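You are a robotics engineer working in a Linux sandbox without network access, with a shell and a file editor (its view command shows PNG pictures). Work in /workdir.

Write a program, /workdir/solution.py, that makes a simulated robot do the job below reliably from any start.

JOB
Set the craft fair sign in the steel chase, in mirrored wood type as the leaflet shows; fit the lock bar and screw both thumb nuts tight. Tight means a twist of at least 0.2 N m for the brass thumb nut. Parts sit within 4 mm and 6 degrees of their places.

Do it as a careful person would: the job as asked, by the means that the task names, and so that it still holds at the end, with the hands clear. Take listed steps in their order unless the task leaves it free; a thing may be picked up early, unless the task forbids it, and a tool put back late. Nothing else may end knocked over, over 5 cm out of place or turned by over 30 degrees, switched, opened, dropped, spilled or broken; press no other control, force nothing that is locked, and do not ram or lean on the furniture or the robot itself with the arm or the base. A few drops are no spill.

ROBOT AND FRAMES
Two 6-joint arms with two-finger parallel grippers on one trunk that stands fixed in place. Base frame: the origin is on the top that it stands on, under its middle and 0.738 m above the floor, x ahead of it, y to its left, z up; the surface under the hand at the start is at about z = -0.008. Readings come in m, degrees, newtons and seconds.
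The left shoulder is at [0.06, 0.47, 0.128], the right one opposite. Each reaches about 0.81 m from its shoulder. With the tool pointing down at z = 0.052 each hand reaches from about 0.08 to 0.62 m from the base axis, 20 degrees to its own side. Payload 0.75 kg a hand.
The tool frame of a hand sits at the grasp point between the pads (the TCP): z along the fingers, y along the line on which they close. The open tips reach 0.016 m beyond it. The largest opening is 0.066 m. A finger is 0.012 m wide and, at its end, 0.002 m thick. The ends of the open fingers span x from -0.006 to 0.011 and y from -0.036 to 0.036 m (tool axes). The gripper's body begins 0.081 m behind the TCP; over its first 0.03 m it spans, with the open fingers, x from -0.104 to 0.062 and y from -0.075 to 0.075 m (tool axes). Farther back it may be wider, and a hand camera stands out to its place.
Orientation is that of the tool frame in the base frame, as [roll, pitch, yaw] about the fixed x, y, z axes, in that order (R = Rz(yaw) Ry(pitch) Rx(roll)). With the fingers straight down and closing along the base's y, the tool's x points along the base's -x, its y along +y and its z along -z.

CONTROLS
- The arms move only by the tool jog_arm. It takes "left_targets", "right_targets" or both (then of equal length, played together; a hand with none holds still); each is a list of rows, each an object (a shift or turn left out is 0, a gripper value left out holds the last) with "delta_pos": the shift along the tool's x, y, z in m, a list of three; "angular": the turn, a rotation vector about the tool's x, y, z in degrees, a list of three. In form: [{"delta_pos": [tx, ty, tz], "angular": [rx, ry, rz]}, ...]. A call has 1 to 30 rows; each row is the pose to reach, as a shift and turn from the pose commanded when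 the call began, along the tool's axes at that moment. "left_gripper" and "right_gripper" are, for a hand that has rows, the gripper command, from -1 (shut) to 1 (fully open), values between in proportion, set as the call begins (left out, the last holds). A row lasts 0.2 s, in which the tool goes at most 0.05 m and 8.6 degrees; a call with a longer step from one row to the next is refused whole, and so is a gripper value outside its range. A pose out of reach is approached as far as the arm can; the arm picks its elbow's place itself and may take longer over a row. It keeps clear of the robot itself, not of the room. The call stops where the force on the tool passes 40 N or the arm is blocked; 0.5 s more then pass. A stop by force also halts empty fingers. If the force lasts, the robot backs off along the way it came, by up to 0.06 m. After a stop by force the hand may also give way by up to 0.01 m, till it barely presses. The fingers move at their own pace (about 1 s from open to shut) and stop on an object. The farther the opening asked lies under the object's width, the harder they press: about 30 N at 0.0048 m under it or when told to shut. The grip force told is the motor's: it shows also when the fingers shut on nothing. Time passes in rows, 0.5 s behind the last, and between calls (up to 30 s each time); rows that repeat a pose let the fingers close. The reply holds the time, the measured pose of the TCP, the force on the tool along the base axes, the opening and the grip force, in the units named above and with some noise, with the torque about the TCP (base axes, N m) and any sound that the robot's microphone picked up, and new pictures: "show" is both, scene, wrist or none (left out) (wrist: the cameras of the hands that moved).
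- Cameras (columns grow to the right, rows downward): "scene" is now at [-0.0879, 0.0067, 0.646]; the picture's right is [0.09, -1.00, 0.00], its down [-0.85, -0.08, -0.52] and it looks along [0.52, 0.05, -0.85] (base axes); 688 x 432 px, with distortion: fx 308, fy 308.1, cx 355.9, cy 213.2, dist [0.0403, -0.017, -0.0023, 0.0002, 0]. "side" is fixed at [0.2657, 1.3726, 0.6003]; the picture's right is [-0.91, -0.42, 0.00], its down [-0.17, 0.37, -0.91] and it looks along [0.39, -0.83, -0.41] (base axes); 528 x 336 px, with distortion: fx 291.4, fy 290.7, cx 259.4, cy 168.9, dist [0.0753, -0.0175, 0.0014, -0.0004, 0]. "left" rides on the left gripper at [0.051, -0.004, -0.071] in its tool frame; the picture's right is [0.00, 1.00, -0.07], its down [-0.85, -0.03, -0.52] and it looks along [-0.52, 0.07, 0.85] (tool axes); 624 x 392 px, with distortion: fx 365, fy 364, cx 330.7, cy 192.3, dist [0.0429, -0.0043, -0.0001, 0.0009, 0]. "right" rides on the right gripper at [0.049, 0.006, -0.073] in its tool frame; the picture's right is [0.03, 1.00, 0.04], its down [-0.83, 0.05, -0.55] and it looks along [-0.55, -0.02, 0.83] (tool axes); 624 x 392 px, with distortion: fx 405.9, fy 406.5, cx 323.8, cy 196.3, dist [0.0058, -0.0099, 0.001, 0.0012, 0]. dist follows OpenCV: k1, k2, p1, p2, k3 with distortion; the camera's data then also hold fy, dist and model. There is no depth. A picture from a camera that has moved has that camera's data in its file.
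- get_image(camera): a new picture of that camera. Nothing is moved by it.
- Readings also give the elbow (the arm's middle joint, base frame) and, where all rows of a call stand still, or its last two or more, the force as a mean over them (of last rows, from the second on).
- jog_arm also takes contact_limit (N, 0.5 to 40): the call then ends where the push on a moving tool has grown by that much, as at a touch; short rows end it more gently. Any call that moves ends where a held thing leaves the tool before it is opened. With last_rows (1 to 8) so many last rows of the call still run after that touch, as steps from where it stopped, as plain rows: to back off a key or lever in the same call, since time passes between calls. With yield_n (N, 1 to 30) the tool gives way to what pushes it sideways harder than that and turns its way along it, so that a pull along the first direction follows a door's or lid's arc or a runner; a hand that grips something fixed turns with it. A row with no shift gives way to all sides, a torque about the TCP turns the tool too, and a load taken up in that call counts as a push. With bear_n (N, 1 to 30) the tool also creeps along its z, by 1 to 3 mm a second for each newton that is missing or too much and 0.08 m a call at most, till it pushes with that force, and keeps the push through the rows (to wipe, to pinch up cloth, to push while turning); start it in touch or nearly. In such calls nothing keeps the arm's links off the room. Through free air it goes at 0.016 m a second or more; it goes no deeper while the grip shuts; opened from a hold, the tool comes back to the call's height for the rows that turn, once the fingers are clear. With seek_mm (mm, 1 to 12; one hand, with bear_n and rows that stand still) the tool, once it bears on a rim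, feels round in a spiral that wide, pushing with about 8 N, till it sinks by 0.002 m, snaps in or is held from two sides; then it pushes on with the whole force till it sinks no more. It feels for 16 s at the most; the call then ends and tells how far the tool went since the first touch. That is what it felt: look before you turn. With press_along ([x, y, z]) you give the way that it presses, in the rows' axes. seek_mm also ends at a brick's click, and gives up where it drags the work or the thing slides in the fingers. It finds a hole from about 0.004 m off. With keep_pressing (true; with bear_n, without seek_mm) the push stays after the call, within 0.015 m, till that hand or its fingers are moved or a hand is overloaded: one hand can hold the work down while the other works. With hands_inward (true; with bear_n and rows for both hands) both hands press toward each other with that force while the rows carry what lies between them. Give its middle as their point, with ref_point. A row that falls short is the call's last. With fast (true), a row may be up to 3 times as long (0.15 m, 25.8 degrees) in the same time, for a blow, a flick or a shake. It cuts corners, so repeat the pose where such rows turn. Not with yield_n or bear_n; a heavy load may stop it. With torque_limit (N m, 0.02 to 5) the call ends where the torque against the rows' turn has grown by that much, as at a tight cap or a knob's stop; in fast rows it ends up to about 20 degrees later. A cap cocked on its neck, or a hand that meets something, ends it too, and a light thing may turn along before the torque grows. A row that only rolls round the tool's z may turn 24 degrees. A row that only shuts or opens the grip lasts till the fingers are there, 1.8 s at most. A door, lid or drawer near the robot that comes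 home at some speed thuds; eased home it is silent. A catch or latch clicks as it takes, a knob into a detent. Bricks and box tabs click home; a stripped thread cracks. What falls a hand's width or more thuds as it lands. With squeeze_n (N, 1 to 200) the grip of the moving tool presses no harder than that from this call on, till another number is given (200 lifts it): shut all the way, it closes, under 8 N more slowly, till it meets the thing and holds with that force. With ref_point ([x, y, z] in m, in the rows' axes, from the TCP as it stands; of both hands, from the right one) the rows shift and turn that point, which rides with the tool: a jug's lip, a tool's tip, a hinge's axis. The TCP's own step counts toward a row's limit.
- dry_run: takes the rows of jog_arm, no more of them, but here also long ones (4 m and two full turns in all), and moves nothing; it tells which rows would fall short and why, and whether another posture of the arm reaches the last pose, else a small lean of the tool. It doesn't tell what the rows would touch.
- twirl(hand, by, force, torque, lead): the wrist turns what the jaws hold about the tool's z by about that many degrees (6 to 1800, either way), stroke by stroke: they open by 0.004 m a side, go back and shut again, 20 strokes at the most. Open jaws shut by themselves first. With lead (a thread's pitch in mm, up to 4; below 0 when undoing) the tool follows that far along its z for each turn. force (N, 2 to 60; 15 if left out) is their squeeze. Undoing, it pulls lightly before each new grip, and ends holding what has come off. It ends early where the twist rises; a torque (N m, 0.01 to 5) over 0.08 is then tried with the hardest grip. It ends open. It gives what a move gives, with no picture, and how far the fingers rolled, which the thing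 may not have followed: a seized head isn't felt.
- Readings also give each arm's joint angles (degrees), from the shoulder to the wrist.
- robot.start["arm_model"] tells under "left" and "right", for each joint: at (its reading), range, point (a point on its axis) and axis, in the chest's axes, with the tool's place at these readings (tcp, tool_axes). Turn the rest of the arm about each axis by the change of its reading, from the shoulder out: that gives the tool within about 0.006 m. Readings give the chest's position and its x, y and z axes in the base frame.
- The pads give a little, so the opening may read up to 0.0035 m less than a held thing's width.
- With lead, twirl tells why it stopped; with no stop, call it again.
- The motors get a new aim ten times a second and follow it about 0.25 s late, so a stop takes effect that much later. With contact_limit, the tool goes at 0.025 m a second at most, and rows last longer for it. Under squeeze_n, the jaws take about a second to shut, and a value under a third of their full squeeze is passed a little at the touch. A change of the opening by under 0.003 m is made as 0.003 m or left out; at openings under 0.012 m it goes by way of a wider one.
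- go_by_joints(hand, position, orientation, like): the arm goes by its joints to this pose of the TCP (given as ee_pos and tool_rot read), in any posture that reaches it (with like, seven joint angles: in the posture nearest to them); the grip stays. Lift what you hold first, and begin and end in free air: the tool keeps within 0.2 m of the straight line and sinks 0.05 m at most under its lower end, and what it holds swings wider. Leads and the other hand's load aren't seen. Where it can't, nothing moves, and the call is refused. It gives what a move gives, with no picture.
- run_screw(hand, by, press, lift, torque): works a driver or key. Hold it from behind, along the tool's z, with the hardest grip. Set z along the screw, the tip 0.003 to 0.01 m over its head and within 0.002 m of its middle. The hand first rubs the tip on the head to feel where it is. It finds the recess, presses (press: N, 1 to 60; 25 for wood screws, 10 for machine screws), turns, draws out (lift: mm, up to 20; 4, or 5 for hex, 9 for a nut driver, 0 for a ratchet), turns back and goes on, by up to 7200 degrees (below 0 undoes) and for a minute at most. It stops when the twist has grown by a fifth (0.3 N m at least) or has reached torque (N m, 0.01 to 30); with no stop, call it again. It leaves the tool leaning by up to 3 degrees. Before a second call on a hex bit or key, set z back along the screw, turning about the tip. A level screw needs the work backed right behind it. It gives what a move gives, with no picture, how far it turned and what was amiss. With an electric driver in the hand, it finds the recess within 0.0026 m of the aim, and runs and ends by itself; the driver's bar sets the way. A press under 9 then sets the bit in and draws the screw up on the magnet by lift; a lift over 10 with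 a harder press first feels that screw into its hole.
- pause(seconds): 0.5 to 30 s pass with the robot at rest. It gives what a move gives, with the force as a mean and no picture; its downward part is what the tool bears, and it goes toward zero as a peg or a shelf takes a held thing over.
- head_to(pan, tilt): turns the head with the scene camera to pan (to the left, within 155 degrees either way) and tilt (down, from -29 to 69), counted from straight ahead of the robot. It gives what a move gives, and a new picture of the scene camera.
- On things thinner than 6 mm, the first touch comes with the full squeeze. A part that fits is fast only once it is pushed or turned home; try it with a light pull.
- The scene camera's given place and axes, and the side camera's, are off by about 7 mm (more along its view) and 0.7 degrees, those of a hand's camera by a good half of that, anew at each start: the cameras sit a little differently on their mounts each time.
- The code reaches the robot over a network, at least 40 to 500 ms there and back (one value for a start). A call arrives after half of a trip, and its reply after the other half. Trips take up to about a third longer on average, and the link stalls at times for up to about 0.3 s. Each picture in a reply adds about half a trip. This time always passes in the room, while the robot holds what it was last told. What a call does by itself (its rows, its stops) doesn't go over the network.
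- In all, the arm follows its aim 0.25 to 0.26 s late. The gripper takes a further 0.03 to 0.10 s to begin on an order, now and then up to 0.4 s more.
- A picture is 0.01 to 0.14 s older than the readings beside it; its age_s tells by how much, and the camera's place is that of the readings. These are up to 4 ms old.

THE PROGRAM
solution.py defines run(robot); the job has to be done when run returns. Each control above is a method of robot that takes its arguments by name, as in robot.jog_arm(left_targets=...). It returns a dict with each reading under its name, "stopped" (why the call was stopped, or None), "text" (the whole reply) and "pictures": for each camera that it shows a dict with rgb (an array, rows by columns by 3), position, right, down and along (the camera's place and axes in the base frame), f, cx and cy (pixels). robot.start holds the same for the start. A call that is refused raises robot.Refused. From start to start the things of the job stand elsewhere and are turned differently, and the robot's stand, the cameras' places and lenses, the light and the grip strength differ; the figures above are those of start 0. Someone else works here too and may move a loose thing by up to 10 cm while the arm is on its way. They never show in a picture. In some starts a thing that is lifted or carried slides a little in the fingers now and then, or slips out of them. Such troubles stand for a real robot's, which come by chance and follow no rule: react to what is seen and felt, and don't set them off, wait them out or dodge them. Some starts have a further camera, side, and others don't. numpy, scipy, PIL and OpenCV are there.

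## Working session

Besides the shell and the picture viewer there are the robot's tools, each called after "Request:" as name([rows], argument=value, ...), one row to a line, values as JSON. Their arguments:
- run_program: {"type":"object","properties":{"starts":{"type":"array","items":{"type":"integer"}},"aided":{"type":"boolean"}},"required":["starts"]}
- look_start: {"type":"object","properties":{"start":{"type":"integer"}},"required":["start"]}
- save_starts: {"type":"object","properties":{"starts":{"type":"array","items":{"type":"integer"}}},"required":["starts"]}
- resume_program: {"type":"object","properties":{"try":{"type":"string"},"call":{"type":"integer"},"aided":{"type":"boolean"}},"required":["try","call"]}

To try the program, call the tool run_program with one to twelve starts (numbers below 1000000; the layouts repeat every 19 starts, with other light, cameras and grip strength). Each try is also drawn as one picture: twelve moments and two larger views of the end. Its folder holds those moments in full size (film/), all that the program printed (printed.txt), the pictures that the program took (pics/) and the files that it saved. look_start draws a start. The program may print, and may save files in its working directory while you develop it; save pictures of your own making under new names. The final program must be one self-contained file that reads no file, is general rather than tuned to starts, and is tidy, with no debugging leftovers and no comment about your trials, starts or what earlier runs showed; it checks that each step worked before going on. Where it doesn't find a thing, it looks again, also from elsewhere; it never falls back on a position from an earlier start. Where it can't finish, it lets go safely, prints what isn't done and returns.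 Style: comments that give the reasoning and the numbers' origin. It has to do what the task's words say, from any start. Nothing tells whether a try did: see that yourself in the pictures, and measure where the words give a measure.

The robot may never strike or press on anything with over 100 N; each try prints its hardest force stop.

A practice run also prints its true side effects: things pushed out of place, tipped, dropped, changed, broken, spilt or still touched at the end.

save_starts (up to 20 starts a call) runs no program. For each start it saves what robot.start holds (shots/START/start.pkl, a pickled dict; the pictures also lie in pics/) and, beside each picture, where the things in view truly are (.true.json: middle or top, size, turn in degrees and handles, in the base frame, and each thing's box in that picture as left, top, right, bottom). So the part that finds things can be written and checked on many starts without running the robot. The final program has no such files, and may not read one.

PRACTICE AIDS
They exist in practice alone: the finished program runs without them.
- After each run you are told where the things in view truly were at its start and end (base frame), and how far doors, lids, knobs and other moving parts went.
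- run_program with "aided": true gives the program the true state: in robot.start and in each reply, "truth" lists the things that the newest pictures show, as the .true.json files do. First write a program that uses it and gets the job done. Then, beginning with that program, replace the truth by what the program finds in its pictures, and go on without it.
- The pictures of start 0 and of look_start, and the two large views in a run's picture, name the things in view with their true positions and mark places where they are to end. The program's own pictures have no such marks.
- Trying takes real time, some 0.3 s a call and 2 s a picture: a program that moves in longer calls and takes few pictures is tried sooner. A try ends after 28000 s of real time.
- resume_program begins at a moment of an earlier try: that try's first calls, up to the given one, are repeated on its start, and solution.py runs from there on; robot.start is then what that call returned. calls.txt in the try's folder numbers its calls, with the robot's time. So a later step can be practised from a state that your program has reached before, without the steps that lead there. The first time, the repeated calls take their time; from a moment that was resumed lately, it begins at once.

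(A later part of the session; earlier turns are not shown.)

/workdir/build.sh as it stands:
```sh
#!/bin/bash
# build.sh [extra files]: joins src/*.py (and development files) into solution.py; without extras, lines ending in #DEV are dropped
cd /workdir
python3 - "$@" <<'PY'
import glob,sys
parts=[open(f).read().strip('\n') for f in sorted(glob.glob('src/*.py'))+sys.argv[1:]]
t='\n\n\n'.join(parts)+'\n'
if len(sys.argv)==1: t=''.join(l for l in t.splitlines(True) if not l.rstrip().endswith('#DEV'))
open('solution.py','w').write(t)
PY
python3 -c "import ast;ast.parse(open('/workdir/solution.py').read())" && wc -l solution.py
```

```bash
cd /workdir && sed -n 1660,1820p solution.py
```

```text
        self.move_chase(found.pose)


def without(view, parts, margin):
    """The view with some parts, and a margin in mm round them, taken out of its free area."""
    view = copy.copy(view)
    view.free = view.free.copy()
    for part in parts:
        low, high = part.shape.boxes[0]
        points = part.point(lattice(low - margin, high + margin, 40))
        points = points[(points - view.eye) @ view.camera[:3, 2] > 20]
        if len(points):
            cv2.fillConvexPoly(view.free, cv2.convexHull(view.project(points).astype(np.int32)), 0)
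    return view


# ------------------------------------------------------------------------------------------------
# Getting about and looking
# ------------------------------------------------------------------------------------------------

# The first looks, in the base frame: a picture from OVERVIEW mm covers about this spacing.
OVERVIEW = 280
SURVEY = {"left": (540, 380, 220, 60), "right": (-110, -280)}
SURVEY_AHEAD = (150, 275, 400)
# The ray, in the camera's axes, on which a thing is well clear of the fingers and the picture's rim.
AIM = unit(np.array([0, -0.24, 1]))


class Shop:
    """The robot at the bench."""

    def __init__(self, robot):
        self.rig, self.bench = Rig(robot), Bench()
        self.arms = self.rig.arms
        self.parked = set()
        # The moves whose part is in the fingers.
        self.held = ()

    @staticmethod
    def parking(arm):
        """In the base frame: high before its own shoulder, out of the other arm's reach."""
        return shift(300, 420 * arm.side, 250) @ TOOL_DOWN

    @property
    def base(self):
        return self.arms[0].locator.base

    @property
    def last_spot(self):
        """Where the hand that is at work is."""
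        return min((arm.pose[:3, 3] for arm in self.arms), key=lambda spot: spot[2])

    def park(self, arm):
        if arm not in self.parked:
            self.move(arm, arm.locator.base @ self.parking(arm))
            self.parked.add(arm)

    def move(self, arm, tool, opening=None):
        """Takes a hand through free air, by the flattest path that has room."""
        arm.regain_command()
        goal, choices = arm.joints_for(tool), []
        for bulge in ((0, 0), (0, 25), (50, 25), (0, 60), (100, 60)):
            path = arm.swing(goal, *bulge)
            poses = (arm.locator.true_pose(arm.linkage.tool(joints)) for joints in path)
            rooms = [self.bench.room(arm, pose, arm.opening) for pose in poses]
            choices.append((min(rooms), path))
            if min(rooms) > min(22, rooms[0] - 2, rooms[-1] - 2):
                break
        self.parked.discard(arm)
        return arm.follow(max(choices, key=lambda choice: choice[0])[1], opening=opening)

    def travel(self, arm, tool, opening=None):
        """Like move, with the other arm out of the way."""
        for other in self.arms:
            if other is not arm:
                self.park(other)
        return self.move(arm, tool, opening)

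    def look_at(self, point, distance=OVERVIEW, arms=None, toward_eye=Z):
        """Brings a camera to where it sees a point from about a direction; gives the arm, if any can."""
        choices = []
        for arm, yaw, pitch in itertools.product(arms or self.arms, range(0, 360, 15), range(-30, 31, 10)):
            tool = turn(Z, yaw) @ TOOL_DOWN @ turn(Y, pitch)
            tool[:3, 3] = point - carry(tool @ arm.locator.mount, distance * AIM)
            joints, camera = arm.rough_joints(tool), tool @ arm.locator.mount
            if joint_room(joints) > 0:
                # Off the wanted direction is bad, and so is a long way or a view off the grid.
                beyond = camera[:3, 3] + camera[:3, 2] * camera[2, 3] / max(0.1, -camera[2, 2])
                cost = max(10, angle(camera[:3, 3] - point, toward_eye)) + abs(joints - arm.joints).max() / 25
                cost += np.maximum(abs(beyond[:2]) - BOARD + 60, 0).sum() / 8 + 6 * (arm in self.parked)
                choices.append((cost + 5 * abs(np.sin(yaw * DEGREE)), arm, tool))
        for _, arm, tool in sorted(choices, key=lambda choice: choice[0]):
            if self.bench.room(arm, tool, FULL_OPENING) > 20:
                self.travel(arm, tool, FULL_OPENING)
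                return arm
        return None

    def look_round(self, part):
        """Pictures of a part from close by: from behind its face, from the side and from before it."""
        before = unit(part.pose[:3, 2] * (1, 1, 0) + 0.01 * X)
        sides = -before, np.cross(Z, before), before
        arms = (self.look_at(part.middle, 200, toward_eye=Z + 0.6 * side) for side in sides)
        return [arm.look() for arm in arms if arm]

    def overview(self, arm):
        """Pictures of an arm's side of the bench. The first ones also calibrate its camera."""
        places = [(x, y, 10) for column, y in enumerate(SURVEY[arm.name]) for x in SURVEY_AHEAD[::(-1) ** column]]
        for aside in (0, 70, -70):
            views = [arm.picture() for place in carry(arm.locator.base, places)
                     if self.look_at(place + aside * Y, arms=[arm])]
            if arm.locator.calibrate(views):
                return views
        raise Stuck("the work board was not found")

    def survey(self):
        """Parks the hands, looks over the bench and finds the chase and all else that shows."""
        for arm in 2 * self.arms:
            if not arm.in_step:
                arm.command = self.parking(arm)
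                arm.regain_command()
                self.parked.add(arm)
        for arm in self.arms:
            if arm.locator.mount is None:
                arm.locator.mount = arm.picture().camera
        views = [view for arm in self.arms for view in self.overview(arm)]
        bench = self.bench
        chase = self.search(find_chase, np.zeros(3), views)
        if not chase:
            raise Stuck("the chase was not found")
        # If the chase has been moved, what was in it has gone along.
        inside = bench.move_chase(chase.pose) if bench.of(CHASE) else [chase]
        bench.parts, bench.misses = list(inside), []
        if not bench.of(BAR):
            bench.parts += filter(None, [find_bar(views, chase.scale)])
        bench.note_small_parts(views, self.base)
        self.search(lambda _: len(bench.blocks) >= len(LINE), np.zeros(3), views)

    def search(self, find, around, views=()):
        """Looks at ever more of the bench, outward from a spot, till find gives something for the views."""
        views = list(views)
        cells = BENCH.reshape(-1, 3)
        unseen = (surroundings(cells + 20 * Z, self.base) > 5) & (abs(cells[:, :2]) < BOARD + 100).all(axis=1)
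        unseen = unseen.reshape(ON_BOARD.shape)
        fresh = views
        while True:
            for view in fresh:
                unseen &= cv2.erode(from_above(view, view.free, 15)[1].astype(np.uint8), disc(25)) == 0
            found = find(views)
            if found or not unseen.any():
                return found
            spots = BENCH[unseen]
            nearest = spots[norm(spots - around, axis=1).argmin()]
            unseen &= norm(BENCH - nearest, axis=2) > 40
            arm = self.look_at(spots[norm(spots - nearest, axis=1) < 70].mean(axis=0) + 15 * Z)
            fresh = [arm.look()] if arm else []
            views = views + fresh
            if fresh and self.bench.of(CHASE):
                self.bench.note_small_parts(views[-6:], self.base)


# ------------------------------------------------------------------------------------------------
```

```bash
cd /workdir && sed -n 2135,2640p solution.py
```

```text
    if all(move.arm.opening < 6 for move in moves):
        shop.held = ()
        return
    if len(moves) == 2:
        shop.rig.glide({move.arm: [above(move.tool), moved(move.tool, 2 * Z)] for move in moves})
    else:
        tool = next(set_down_poses(bench, moves[0]), moves[0].tool)
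        shop.travel(moves[0].arm, above(tool))
        moves[0].arm.glide(tool, pace=4)
    let_go(shop, *moves)


# ------------------------------------------------------------------------------------------------
# Setting the type
# ------------------------------------------------------------------------------------------------

# A block is taken by its ends, with the fingertips this high up it: in the chase they are then
# 3.4 mm above the rail.
SETTING_GRIP = 13
# A hand stops up to 2 mm off its aim. So a block comes down this far from the rail and from its
# neighbour, and is then pushed as far beyond them; the arm gives by a mm for each newton.
PLAY = 3.5


def setting_move(bench, arms, block, index):
    """The best way to take a block straight to its place in the line, if there is one."""
    if block.lean > 8:
        return None
    moves = []
    for arm, flip, tilt, way in itertools.product(arms, (1, -1), SMALL_TILTS, block.shape.ways):
        tool = tool_at(block.point((SETTING_GRIP + abs(tilt) / 20) * Z), flip * block.pose[:3, 1], tilt)
        moves.append(Move(arm, block, tool, block.scale * BLOCK_LENGTH, bench.place(index) @ turn(Z, way), bench.chase))
    if bench.block_in(index) is block:
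        moves = [move for move in moves if apart(block.pose, move.target)[1] < 90]
    # With the camera over the free end of the line, the block shows better.
    moves.sort(key=lambda move: move.cost + (move.there()[:3, 0] @ bench.chase.pose[:3, 1] > 0))
    line = bench.line
    return next((move for move in moves
                 if move.possible(bench, move.tool, line) and move.possible(bench, move.there(), line)), None)


def over_place(bench, move, *offset):
    """The tool's pose for the block at an offset in the chase's axes, the fingers clear of the rail."""
    tips = carry(move.there(), hand_points(round(move.width))[0])[:, 2].min()
    return move.there(bench.chase.pose[:3, :3] @ offset + max(0, bench.scale * RAIL_TOP + 1.5 - tips - offset[2]) * Z)


def lower_block(shop, move, index):
    """Lowers the held block into the chase; False if it comes down on something."""
    arm, bench = move.arm, shop.bench
    pose = functools.partial(over_place, bench, move)
    neighbour = bench.block_in(index - 1) if index else None
    along = -PLAY + (min(0, bench.off_place(neighbour, index - 1)[1]) if neighbour else 0)
    arm.glide(pose(-PLAY, along, BLOCK_TOP + 5))
    shop.rig.settle({arm: pose(-PLAY, along, BLOCK_TOP + 5)}, 1.2, 3, 3)
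    if index == len(LINE) - 1:
        # The last gap has under 3 mm of play. Still above the end block, the block presses the
        # line together, and then slides down along its neighbour. An arm gives way round its
        # shoulder: the left one would drag the line 2 mm off the rail, so it aims that much nearer.
        height = RAIL_TOP - PLATE_TOP + 3.5
        arm.glide(pose(-PLAY, along, height), pose(2 * (arm.side > 0) - PLAY, PLAY, height), pace=2.5)
        along = 0.5
    arm.glide(pose(-PLAY, along, 2), pace=3)
    if gap(pose(-PLAY, along, 2), arm.pose)[2] > 3.5:
        bench.misses.append(move.there())
        return False
    return move.holds


def push_home(shop, move, index):
    """Slides the held block against its neighbour, then against the rail, and sets it down."""
    pose = functools.partial(over_place, shop.bench, move)
    # Pressed together, the line creeps off the rail, so that is done only to close a gap.
    along = 1 if index < len(LINE) - 1 else -1.3
    closing = [pose(-1, PLAY, 1.5)] if along > 0 and move.error @ move.chase.pose[:3, 1] < -2 else []
    move.arm.glide(*closing, pose(PLAY, along, 1.5), pose(PLAY, along, -0.5), pace=2.5)


def snug(bench, index):
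    """Whether a place has its block, with no corner in the way of the bar, which has 1.3 mm to spare."""
    block = bench.block_in(index)
    if not block:
        return False
    toward_rail, along, _, degrees = bench.off_place(block, index)
    return abs(toward_rail) + block.shape.width / 2 * degrees * DEGREE < 1.1 and along > -3.5 and degrees < 3


def in_the_way(bench, block, index):
    """What lies where a block has to come down, if anything does."""
    landing = replace(block, pose=moved(bench.place(index), bench.chase.pose[:3, :3] @ (-PLAY, -PLAY, 0)))
    others = (part for part in bench.parts if part not in (bench.chase, block, *bench.line[:index]))
    return next((part for part in others if part.distance(landing.body(6)).min() < 1), None)


def check_place(shop, index, views):
    """Measures the block in a place of the line. If the views don't show it there, it gets a look of its own."""
    bench = shop.bench
    if not bench.note_in_line(index, views) and (view := look_at_place(shop, index)):
        if not bench.note_in_line(index, [view]) and (block := bench.block_in(index)):
            bench.recheck(block, view)


def look_at_place(shop, index):
    arm = shop.look_at(shop.bench.chase.point(slot(index) + BLOCK_TOP * Z), 190)
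    return arm and arm.look()


def set_block(shop, index):
    """Takes the next step toward having a place of the line filled."""
    bench = shop.bench
    shape, place = BLOCKS[LINE[index]], bench.place(index)[:3, 3]

    def loose(_views=()):
        line = bench.line
        return [block for block in bench.of(shape) if block not in line]

    block = standing = bench.block_in(index)
    if not standing:
        # Of two like letters, a dropped one has to be found first: it may lie in the way.
        shop.search(lambda views: len(bench.of(shape)) >= LINE.count(shape.sign) and loose(), shop.last_spot)
        if not loose():
            raise Stuck(f"the {shape.name} was not found")
        block = min(loose(), key=lambda block: norm(block.middle - place))
        if obstacle := in_the_way(bench, block, index):
            obstacle = look_closer(shop, obstacle)
            move = obstacle and approach(shop, obstacle, lambda: staging_move(shop, obstacle, place, lambda *_: True))
            if move:
                stage(shop, move)
            return
    block = look_closer(shop, block)
    move = block and fetch(shop, block, place, lambda on, part: setting_move(on, shop.arms, part, index))
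    if move and (bench.block_in(index) is block or bring(shop, move) and lower_block(shop, move, index)):
        push_home(shop, move, index)
        view = release(shop, move)
        for near, neighbour in enumerate(bench.line):
            if near == index or index - 2 <= near < index and neighbour and readings(neighbour, [view]):
                check_place(shop, near, [view])


def inspect_line(shop):
    """Measures the chase and each block of the line once more; later work may have pushed them."""
    bench = shop.bench
    views = list(filter(None, [look_at_place(shop, index) for index in (1, 4, 8)]))
    bench.refind_chase(views)
    for index in range(len(LINE)):
        check_place(shop, index, views)


def set_line(shop):
    """Fills the places in turn and looks the line over. A block that lies face down takes some five steps."""
    inspected, steps = False, []
    while True:
        index = next((index for index in range(len(LINE)) if not snug(shop.bench, index)), None)
        if index is not None:
            steps.append(index)
            if steps.count(index) > 12:
                raise Stuck(f"the {BLOCKS[LINE[index]].name} would not go into its place")
            set_block(shop, index)
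            put_away(shop)
        elif inspected:
            return
        else:
            inspect_line(shop)
        inspected = index is None


# ------------------------------------------------------------------------------------------------
# Fitting the lock bar
# ------------------------------------------------------------------------------------------------

# Each hand takes the bar at one hole, so that its camera sees that hole and the chase round its
# stud. The fingertips are this high up the bar.
BAR_GRIP = 4
# Between the bar and the end blocks there is no room for a finger. So the bar is let go this high
# over the plate, with the studs right through it, and slides down the rest of the way.
BAR_DROP = RAIL_TOP - PLATE_TOP - BAR_GRIP + 2.5


def bar_seat(bench):
    return Part(BAR, bench.in_chase((STUD_X, 0, PLATE_TOP)), bench.scale)


def bar_end(bar, arm):
    """The bar with its origin at the hole on an arm's side, and y pointing out along it."""
    ends = (bar.pose @ turn(Z, way) @ shift(0, bar.scale * STUD_Y, 0) for way in (0, 180))
    return Part(BAR_END, max(ends, key=lambda end: arm.side * end[1, 3]), bar.scale)


def end_move(bench, arm, end):
    """The best way for a hand to take its end of the bar to its stud, if there is one."""
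    seat = bar_end(bar_seat(bench), arm)
    tools = (tool_at(end.point((BAR_GRIP + abs(tilt) / 20) * Z), -end.pose[:3, 0], tilt) for tilt in SMALL_TILTS)
    moves = [Move(arm, end, tool, end.scale * 2 * BAR_HALF[0], seat.pose, bench.chase) for tool in tools]
    moves = [move for move in moves if move.possible(bench, move.tool, bench.of(BAR))
             and move.possible(bench, move.there((BAR_DROP + 1) * Z), bench.of(BAR))]
    return min(moves, key=lambda move: move.cost, default=None)


def bar_moves(bench, arms, bar):
    """A move for each hand, if the bar lies flat and about along the chase, and both can get at it."""
    if bar.lean > 8 or abs(bar.pose[:3, 1] @ bench.chase.pose[:3, 1]) < np.cos(25 * DEGREE):
        return None
    moves = [end_move(bench, arm, bar_end(bar, arm)) for arm in arms]
    return moves if all(moves) else None


def bar_fitted(bench):
    return any(norm(bar.middle - bar_seat(bench).middle) < 2 for bar in bench.of(BAR))


def approach_bar(shop, moves):
    """Brings both hands over the bar and gives their moves from a close look; None if it is gone."""
    # From their parking places the hands can't cross.
    for arm in shop.arms:
        shop.park(arm)
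    for move in moves:
        shop.move(move.arm, move.viewpoint(shop.bench), FULL_OPENING)
    closer = []
    for move in moves:
        view = move.arm.look()
        end = seen_again(move.part, view)
        closer.append(end and end_move(shop.bench, move.arm, levelled(end, view)))
    return closer if all(closer) else None


def thread_bar(shop, moves):
    """Carries the gripped bar over the studs and lowers it onto them; False if that fails."""
    rig, rise = shop.rig, shop.bench.scale * (STUD_TOP - PLATE_TOP)
    if not (rig.glide({move.arm: [above(move.tool), move.there((rise + 20) * Z)] for move in moves})
            and all(check_grip(shop, move) for move in moves) and slip_on(shop, moves, rise, 5)):
        return False
    rig.glide({move.arm: [move.there(BAR_DROP * Z)] for move in moves}, 2)
    return all(move.error[2] < BAR_DROP + 4 for move in moves)


def press_end(shop, arm):
    """Presses the bar down 22 mm inside a stud; True if it is there and lies on the plate.

    A picture tells by the colour whether it is there, and the shut fingers feel its height.
    """
    end = bar_end(bar_seat(shop.bench), arm)
    tool = tool_at(end.point((-2, -22, BAR_TOP)), -end.pose[:3, 0], 0)
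    shop.travel(arm, above(tool), FULL_OPENING)
    view = arm.look()
    top, across = end.point(lattice((-7, -20, BAR_TOP), (7, 12, BAR_TOP), 3)), shop.bench.chase.pose[:3, 0]
    wood, steel = (np.median(view.at(view.tint, points)[:, 1]) for points in (top, top + 24 * across))
    # Even in glare, blue over red is lower on the bar than on the end block beside it by some 0.6.
    if wood > steel - 0.2:
        return False
    shop.rig.grip([arm], 0)
    # In stages, so as not to lean on a bar that lies on top of the studs.
    for aim in (15, 6, -3):
        arm.glide(moved(tool, aim * Z), pace=3)
        if (height := gap(tool, arm.pose)[2]) > aim + 6:
            break
    arm.glide(above(tool))
    shop.rig.grip([arm], FULL_OPENING)
    return height < 3


def seat_bar(shop):
    """Takes the bar in as fitted if both its ends are found down on the studs; True if they are."""
    bench = shop.bench
    if all(press_end(shop, arm) for arm in shop.arms):
        bench.parts = [part for part in bench.parts if part.shape is not BAR] + [bar_seat(bench)]
    return bar_fitted(bench)


def fit_bar(shop):
    """Takes the next step toward having the bar on the studs."""
    bench = shop.bench
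    if not bench.of(BAR):
        bench.parts += filter(None, [shop.search(lambda views: find_bar(views, bench.scale), shop.last_spot)])
    bar = best(bench.of(BAR))
    # After a try that seemed to fail it may be on the studs after all.
    if (not bar or norm((bar.middle - bar_seat(bench).middle)[:2]) < 15) and seat_bar(shop):
        return
    if not bar:
        raise Stuck("the lock bar was not found")

    def both_hands(on, part):
        return bar_moves(on, shop.arms, part)

    if not (moves := both_hands(bench, bar)):
        if move := approach(shop, bar, lambda: staging_move(shop, bar, bar_seat(bench).middle, both_hands)):
            stage(shop, move)
        return
    moves = approach_bar(shop, moves)
    bench.strike(bar)
    if moves and take(shop, *moves) and thread_bar(shop, moves):
        let_go(shop, *moves)
        seat_bar(shop)


# ------------------------------------------------------------------------------------------------
# Screwing on the thumb nuts
# ------------------------------------------------------------------------------------------------

# The fingertips are this high up the nut, which is knurled from 4 mm up.
NUT_GRIP = 5
# The nut drops this far over the stud before its thread takes. From there it has some seven turns
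# to go, of a mm each.
THREAD_START = 4.2
# In fingers that slip round the nut, the opening rises and falls by a mm every so many degrees.
RIDGE = 30
# Degrees of a stroke that runs the nut down (the hand rolls from -175 to 175) and of a tightening pull.
STROKE, PULL = 300, 45
# The twist is read from the wrist's motor, with some 0.05 N m of friction and 0.03 of noise in it.
# So for the 0.2 N m asked for, a nut is turned to this reading if the fingers hold that much.
FIRM = 0.42


def nut_tool(nut, yaw):
    """The tool on a nut. The nut has to be on the tool's axis, about which it will turn."""
    return shift(*nut.pose[:3, 3]) @ shift(0, 0, NUT_GRIP + TIP) @ turn(Z, yaw) @ TOOL_DOWN


def nut_move(bench, arms, nut, side):
    """The best way to take a nut straight onto a stud, if there is one."""
    if nut.lean > 8:
        return None
    # Over the stud the camera is to be on the inner side, from where it sees the end of the chase.
    inward = -side * bench.chase.pose[:3, 1]
    upright, moves = aligned(nut.pose, nut.pose[:3, 2], Z)[:3, :3], []
    for arm, yaw in itertools.product(arms, range(0, 360, 20)):
        axes = spin(Z * (np.arctan2(inward[1], inward[0]) + (180 - yaw) * DEGREE)) @ upright
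        target = frame(axes, bench.stud_top(side) - THREAD_START * Z)
        moves.append(Move(arm, nut, nut_tool(nut, yaw), nut.scale * NUT_WIDTH, target, bench.chase))
    moves.sort(key=lambda move: move.cost)
    return next((move for move in moves
                 if move.possible(bench, move.tool) and move.possible(bench, move.there())), None)


def put_nut_on(shop, side):
    """Takes the next step toward having a nut on a stud."""
    bench, top = shop.bench, shop.bench.stud_top(side)

    def loose(_views=()):
        return [nut for nut in bench.of(NUT) if not bench.sits_on(nut, -side)]

    if not shop.search(loose, shop.last_spot):
        raise Stuck("a thumb nut was not found")
    if bench.nut_on(side):
        return
    nearer = min(loose(), key=lambda nut: norm(nut.middle - top) - norm(nut.middle - bench.stud_top(-side)))
    nut = look_closer(shop, nearer)
    move = nut and fetch(shop, nut, top, lambda on, part: nut_move(on, shop.arms, part, side))
    if move and bring(shop, move) and slip_on(shop, [move], THREAD_START, THREAD_START):
        release(shop, move)


def roll(arm, degrees, step, **options):
    """Rolls the hand by up to step degrees a row; False if it is stopped."""
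    count = int(abs(degrees) / step) + 1
    return arm.rig.jog({arm: [arm.command @ turn(Z, degrees * (row + 1) / count) for row in range(count)]}, **options)


def pull_tight(move):
    """Turns the gripped nut about its own axis till it is firm or the fingers slip, by PULL at most.

    Slipping pads ride up on the knurl's ridges, which parts the fingers, and then roll off the nut.
    They hold best just before that, and a fifth more if the turn is slow. Gives the greatest twist
    that was read and the degrees turned.
    """
    arm = move.arm
    # Half of the arm's sag bears on the nut with some 6 N, so that the chase doesn't turn along.
    arm.rig.jog({arm: [nudge(arm.command, gap(arm.command, arm.reading) / 2)]})
    axis = shift(*carry(inverse(move.tool), move.part.middle))
    start, narrowest, most = (arm.pose @ axis)[:2, 3], arm.opening, 0
    for degrees in range(3, PULL + 1, 3):
        turned = arm.rig.jog({arm: [arm.command @ axis @ turn(Z, row / 10) @ inverse(axis) for row in range(1, 31)]})
        most, narrowest = max(most, arm.rig.reply[f"{arm.name}_moment"][2]), min(narrowest, arm.opening)
        slips = arm.opening > narrowest + 0.45 or norm((arm.pose @ axis)[:2, 3] - start) > 2
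        if not turned or most >= FIRM or slips:
            break
    return most, degrees


def pulled_tight(twists):
    """Whether pulls with these twists will do. Each draws the nut some 3 degrees on, so a weak grip makes more."""
    enough = (1, FIRM), (4, 0.38), (6, 0.33), (8, 0.28)
    return any(len(twists) >= pulls and max(twists) >= twist for pulls, twist in enough)


def screw_down(shop, side, twists):
    """Runs the nut on a stud down, stroke by stroke, and tightens it. Each pull adds to the twists."""
    rig, bench, nut = shop.rig, shop.bench, shop.bench.nut_on(side)
    arm = min(shop.arms, key=lambda arm: arm.stretch(nut.middle))
    wound_back = STROKE / 2 + arm.linkage.sense * arm.joints_for(nut_tool(nut, 0))[5]
    move = Move(arm, nut, nut_tool(nut, wound_back), nut.scale * NUT_WIDTH)
    shop.travel(arm, above(move.tool), move.opening)

    def nut_seen():
        view = arm.look()
        bench.recheck_chase(view)
        return bench.recheck(nut, view) and bench.sits_on(nut, side)

    if not nut_seen():
        return
    arm.glide(nut_tool(nut, wound_back), pace=4)
    bears, ahead = False, 0
    for _ in range(20):
        before = copy.copy(nut)
        if not nut_seen():
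            # From so close too little of the chase shows. The next look from above decides.
            bench.note(before)
            break
        height = nut.pose[2, 3] - bench.scale * (PLATE_TOP + BAR_TOP)
        bears = bears and height < 2.5
        # The middle of the pads, which hold best there, is not on the axis of the hand.
        move.tool = nut_tool(nut, wound_back - ahead) @ shift(-PAD_MIDDLE, 0, 0) if bears else nut_tool(nut, wound_back)
        rig.settle({arm: move.tool}, 0.8, 2, 3)
        rig.grip([arm], 0)
        if not move.holds:
            break
        if bears:
            twist, degrees = pull_tight(move)
            twists.append(twist)
            if pulled_tight(twists):
                break
            # A nut that turned along lightly needs more strokes. Else the next pull starts half a
            # ridge before the place where the pads slipped.
            bears, ahead = twist > 0.2 or degrees < PULL, (ahead + degrees - RIDGE / 2) % RIDGE
        else:
            # A light push makes the thread take.
            arm.follow([arm.joints_for(moved(arm.pose, -1.5 * Z))])
            bears = not roll(arm, STROKE, 10.1, torque_limit=0.12)
        rig.grip([arm], move.opening)
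        # The push and the thread take the fingertips down to where they could swing into the bar.
        if (sunk := gap(arm.pose, move.tool)[2]) > 1.5:
            arm.follow([arm.joints_for(moved(arm.pose, sunk * Z))])
        if not roll(arm, -STROKE / 2 - arm.linkage.sense * arm.joints[5], 23):
            break
    let_go(shop, move)


def screw_nut(shop, side):
    """Gets a nut onto a stud and tight; False if it won't."""
    twists = []
    for _ in range(12):
        if shop.bench.nut_on(side):
            screw_down(shop, side, twists)
            # The twist may have turned the chase.
            inspect_line(shop)
            if pulled_tight(twists) or len(twists) > 10:
                break
        else:
            put_nut_on(shop, side)
            if shop.held:
                put_away(shop)
                inspect_line(shop)
    return pulled_tight(twists)


# ------------------------------------------------------------------------------------------------
# The job
# ------------------------------------------------------------------------------------------------


def lock_up(shop, tight):
    """Does all that is still to be done, in the leaflet's order. Tight lists the finished studs."""
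    for attempt in itertools.count():
        if bar_fitted(shop.bench):
            break
        if attempt == 7:
            raise Stuck("the lock bar would not go on the studs")
        # A bar that didn't go on may have pushed the type, so that is looked over before each try.
        set_line(shop)
        fit_bar(shop)
        put_away(shop)
    for side in (1, -1):
        if side not in tight and screw_nut(shop, side):
            tight.append(side)
    if len(tight) < 2:
        raise Stuck("a thumb nut would not go on tight")
    if not all(shop.bench.line):
        raise Stuck("a block is not seen in its place behind the lock bar")


def work(shop, tight):
    """What seems impossible may be down to a mistaken look, so it gets two fresh starts."""
    for fresh_starts in (2, 1, 0):
        try:
            shop.survey()
            return lock_up(shop, tight)
        except Stuck as trouble:
            if not fresh_starts:
                raise trouble
            put_away(shop)


def run(robot):
    shop, tight = Shop(robot), []
    try:
        work(shop, tight)
        print("The sign is set, the lock bar is on and both thumb nuts are tight.")
    except (Stuck, robot.Refused) as trouble:
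        bench = shop.bench
        placed, bar = (sum(map(bool, bench.line)), bar_fitted(bench)) if bench.of(CHASE) else (0, False)
        print(f"Not done: {trouble}. {len(LINE) - placed} of {len(LINE)} blocks are not set, "
              f"the lock bar is {'on' if bar else 'not on'}, and {2 - len(tight)} of 2 thumb nuts are not tight.")
    with contextlib.suppress(robot.Refused):
        put_away(shop)
        for arm in shop.arms:
            shop.park(arm)
```

```bash
cd /workdir && ./build.sh && cp solution.py v/final_candidate.py && md5sum solution.py && grep -n -E "open\(|pickle|truth|#DEV|imwrite" solution.py
```

```text
2639 solution.py
13f885252c514c2e79fd903f24a9f1ec  solution.py
```

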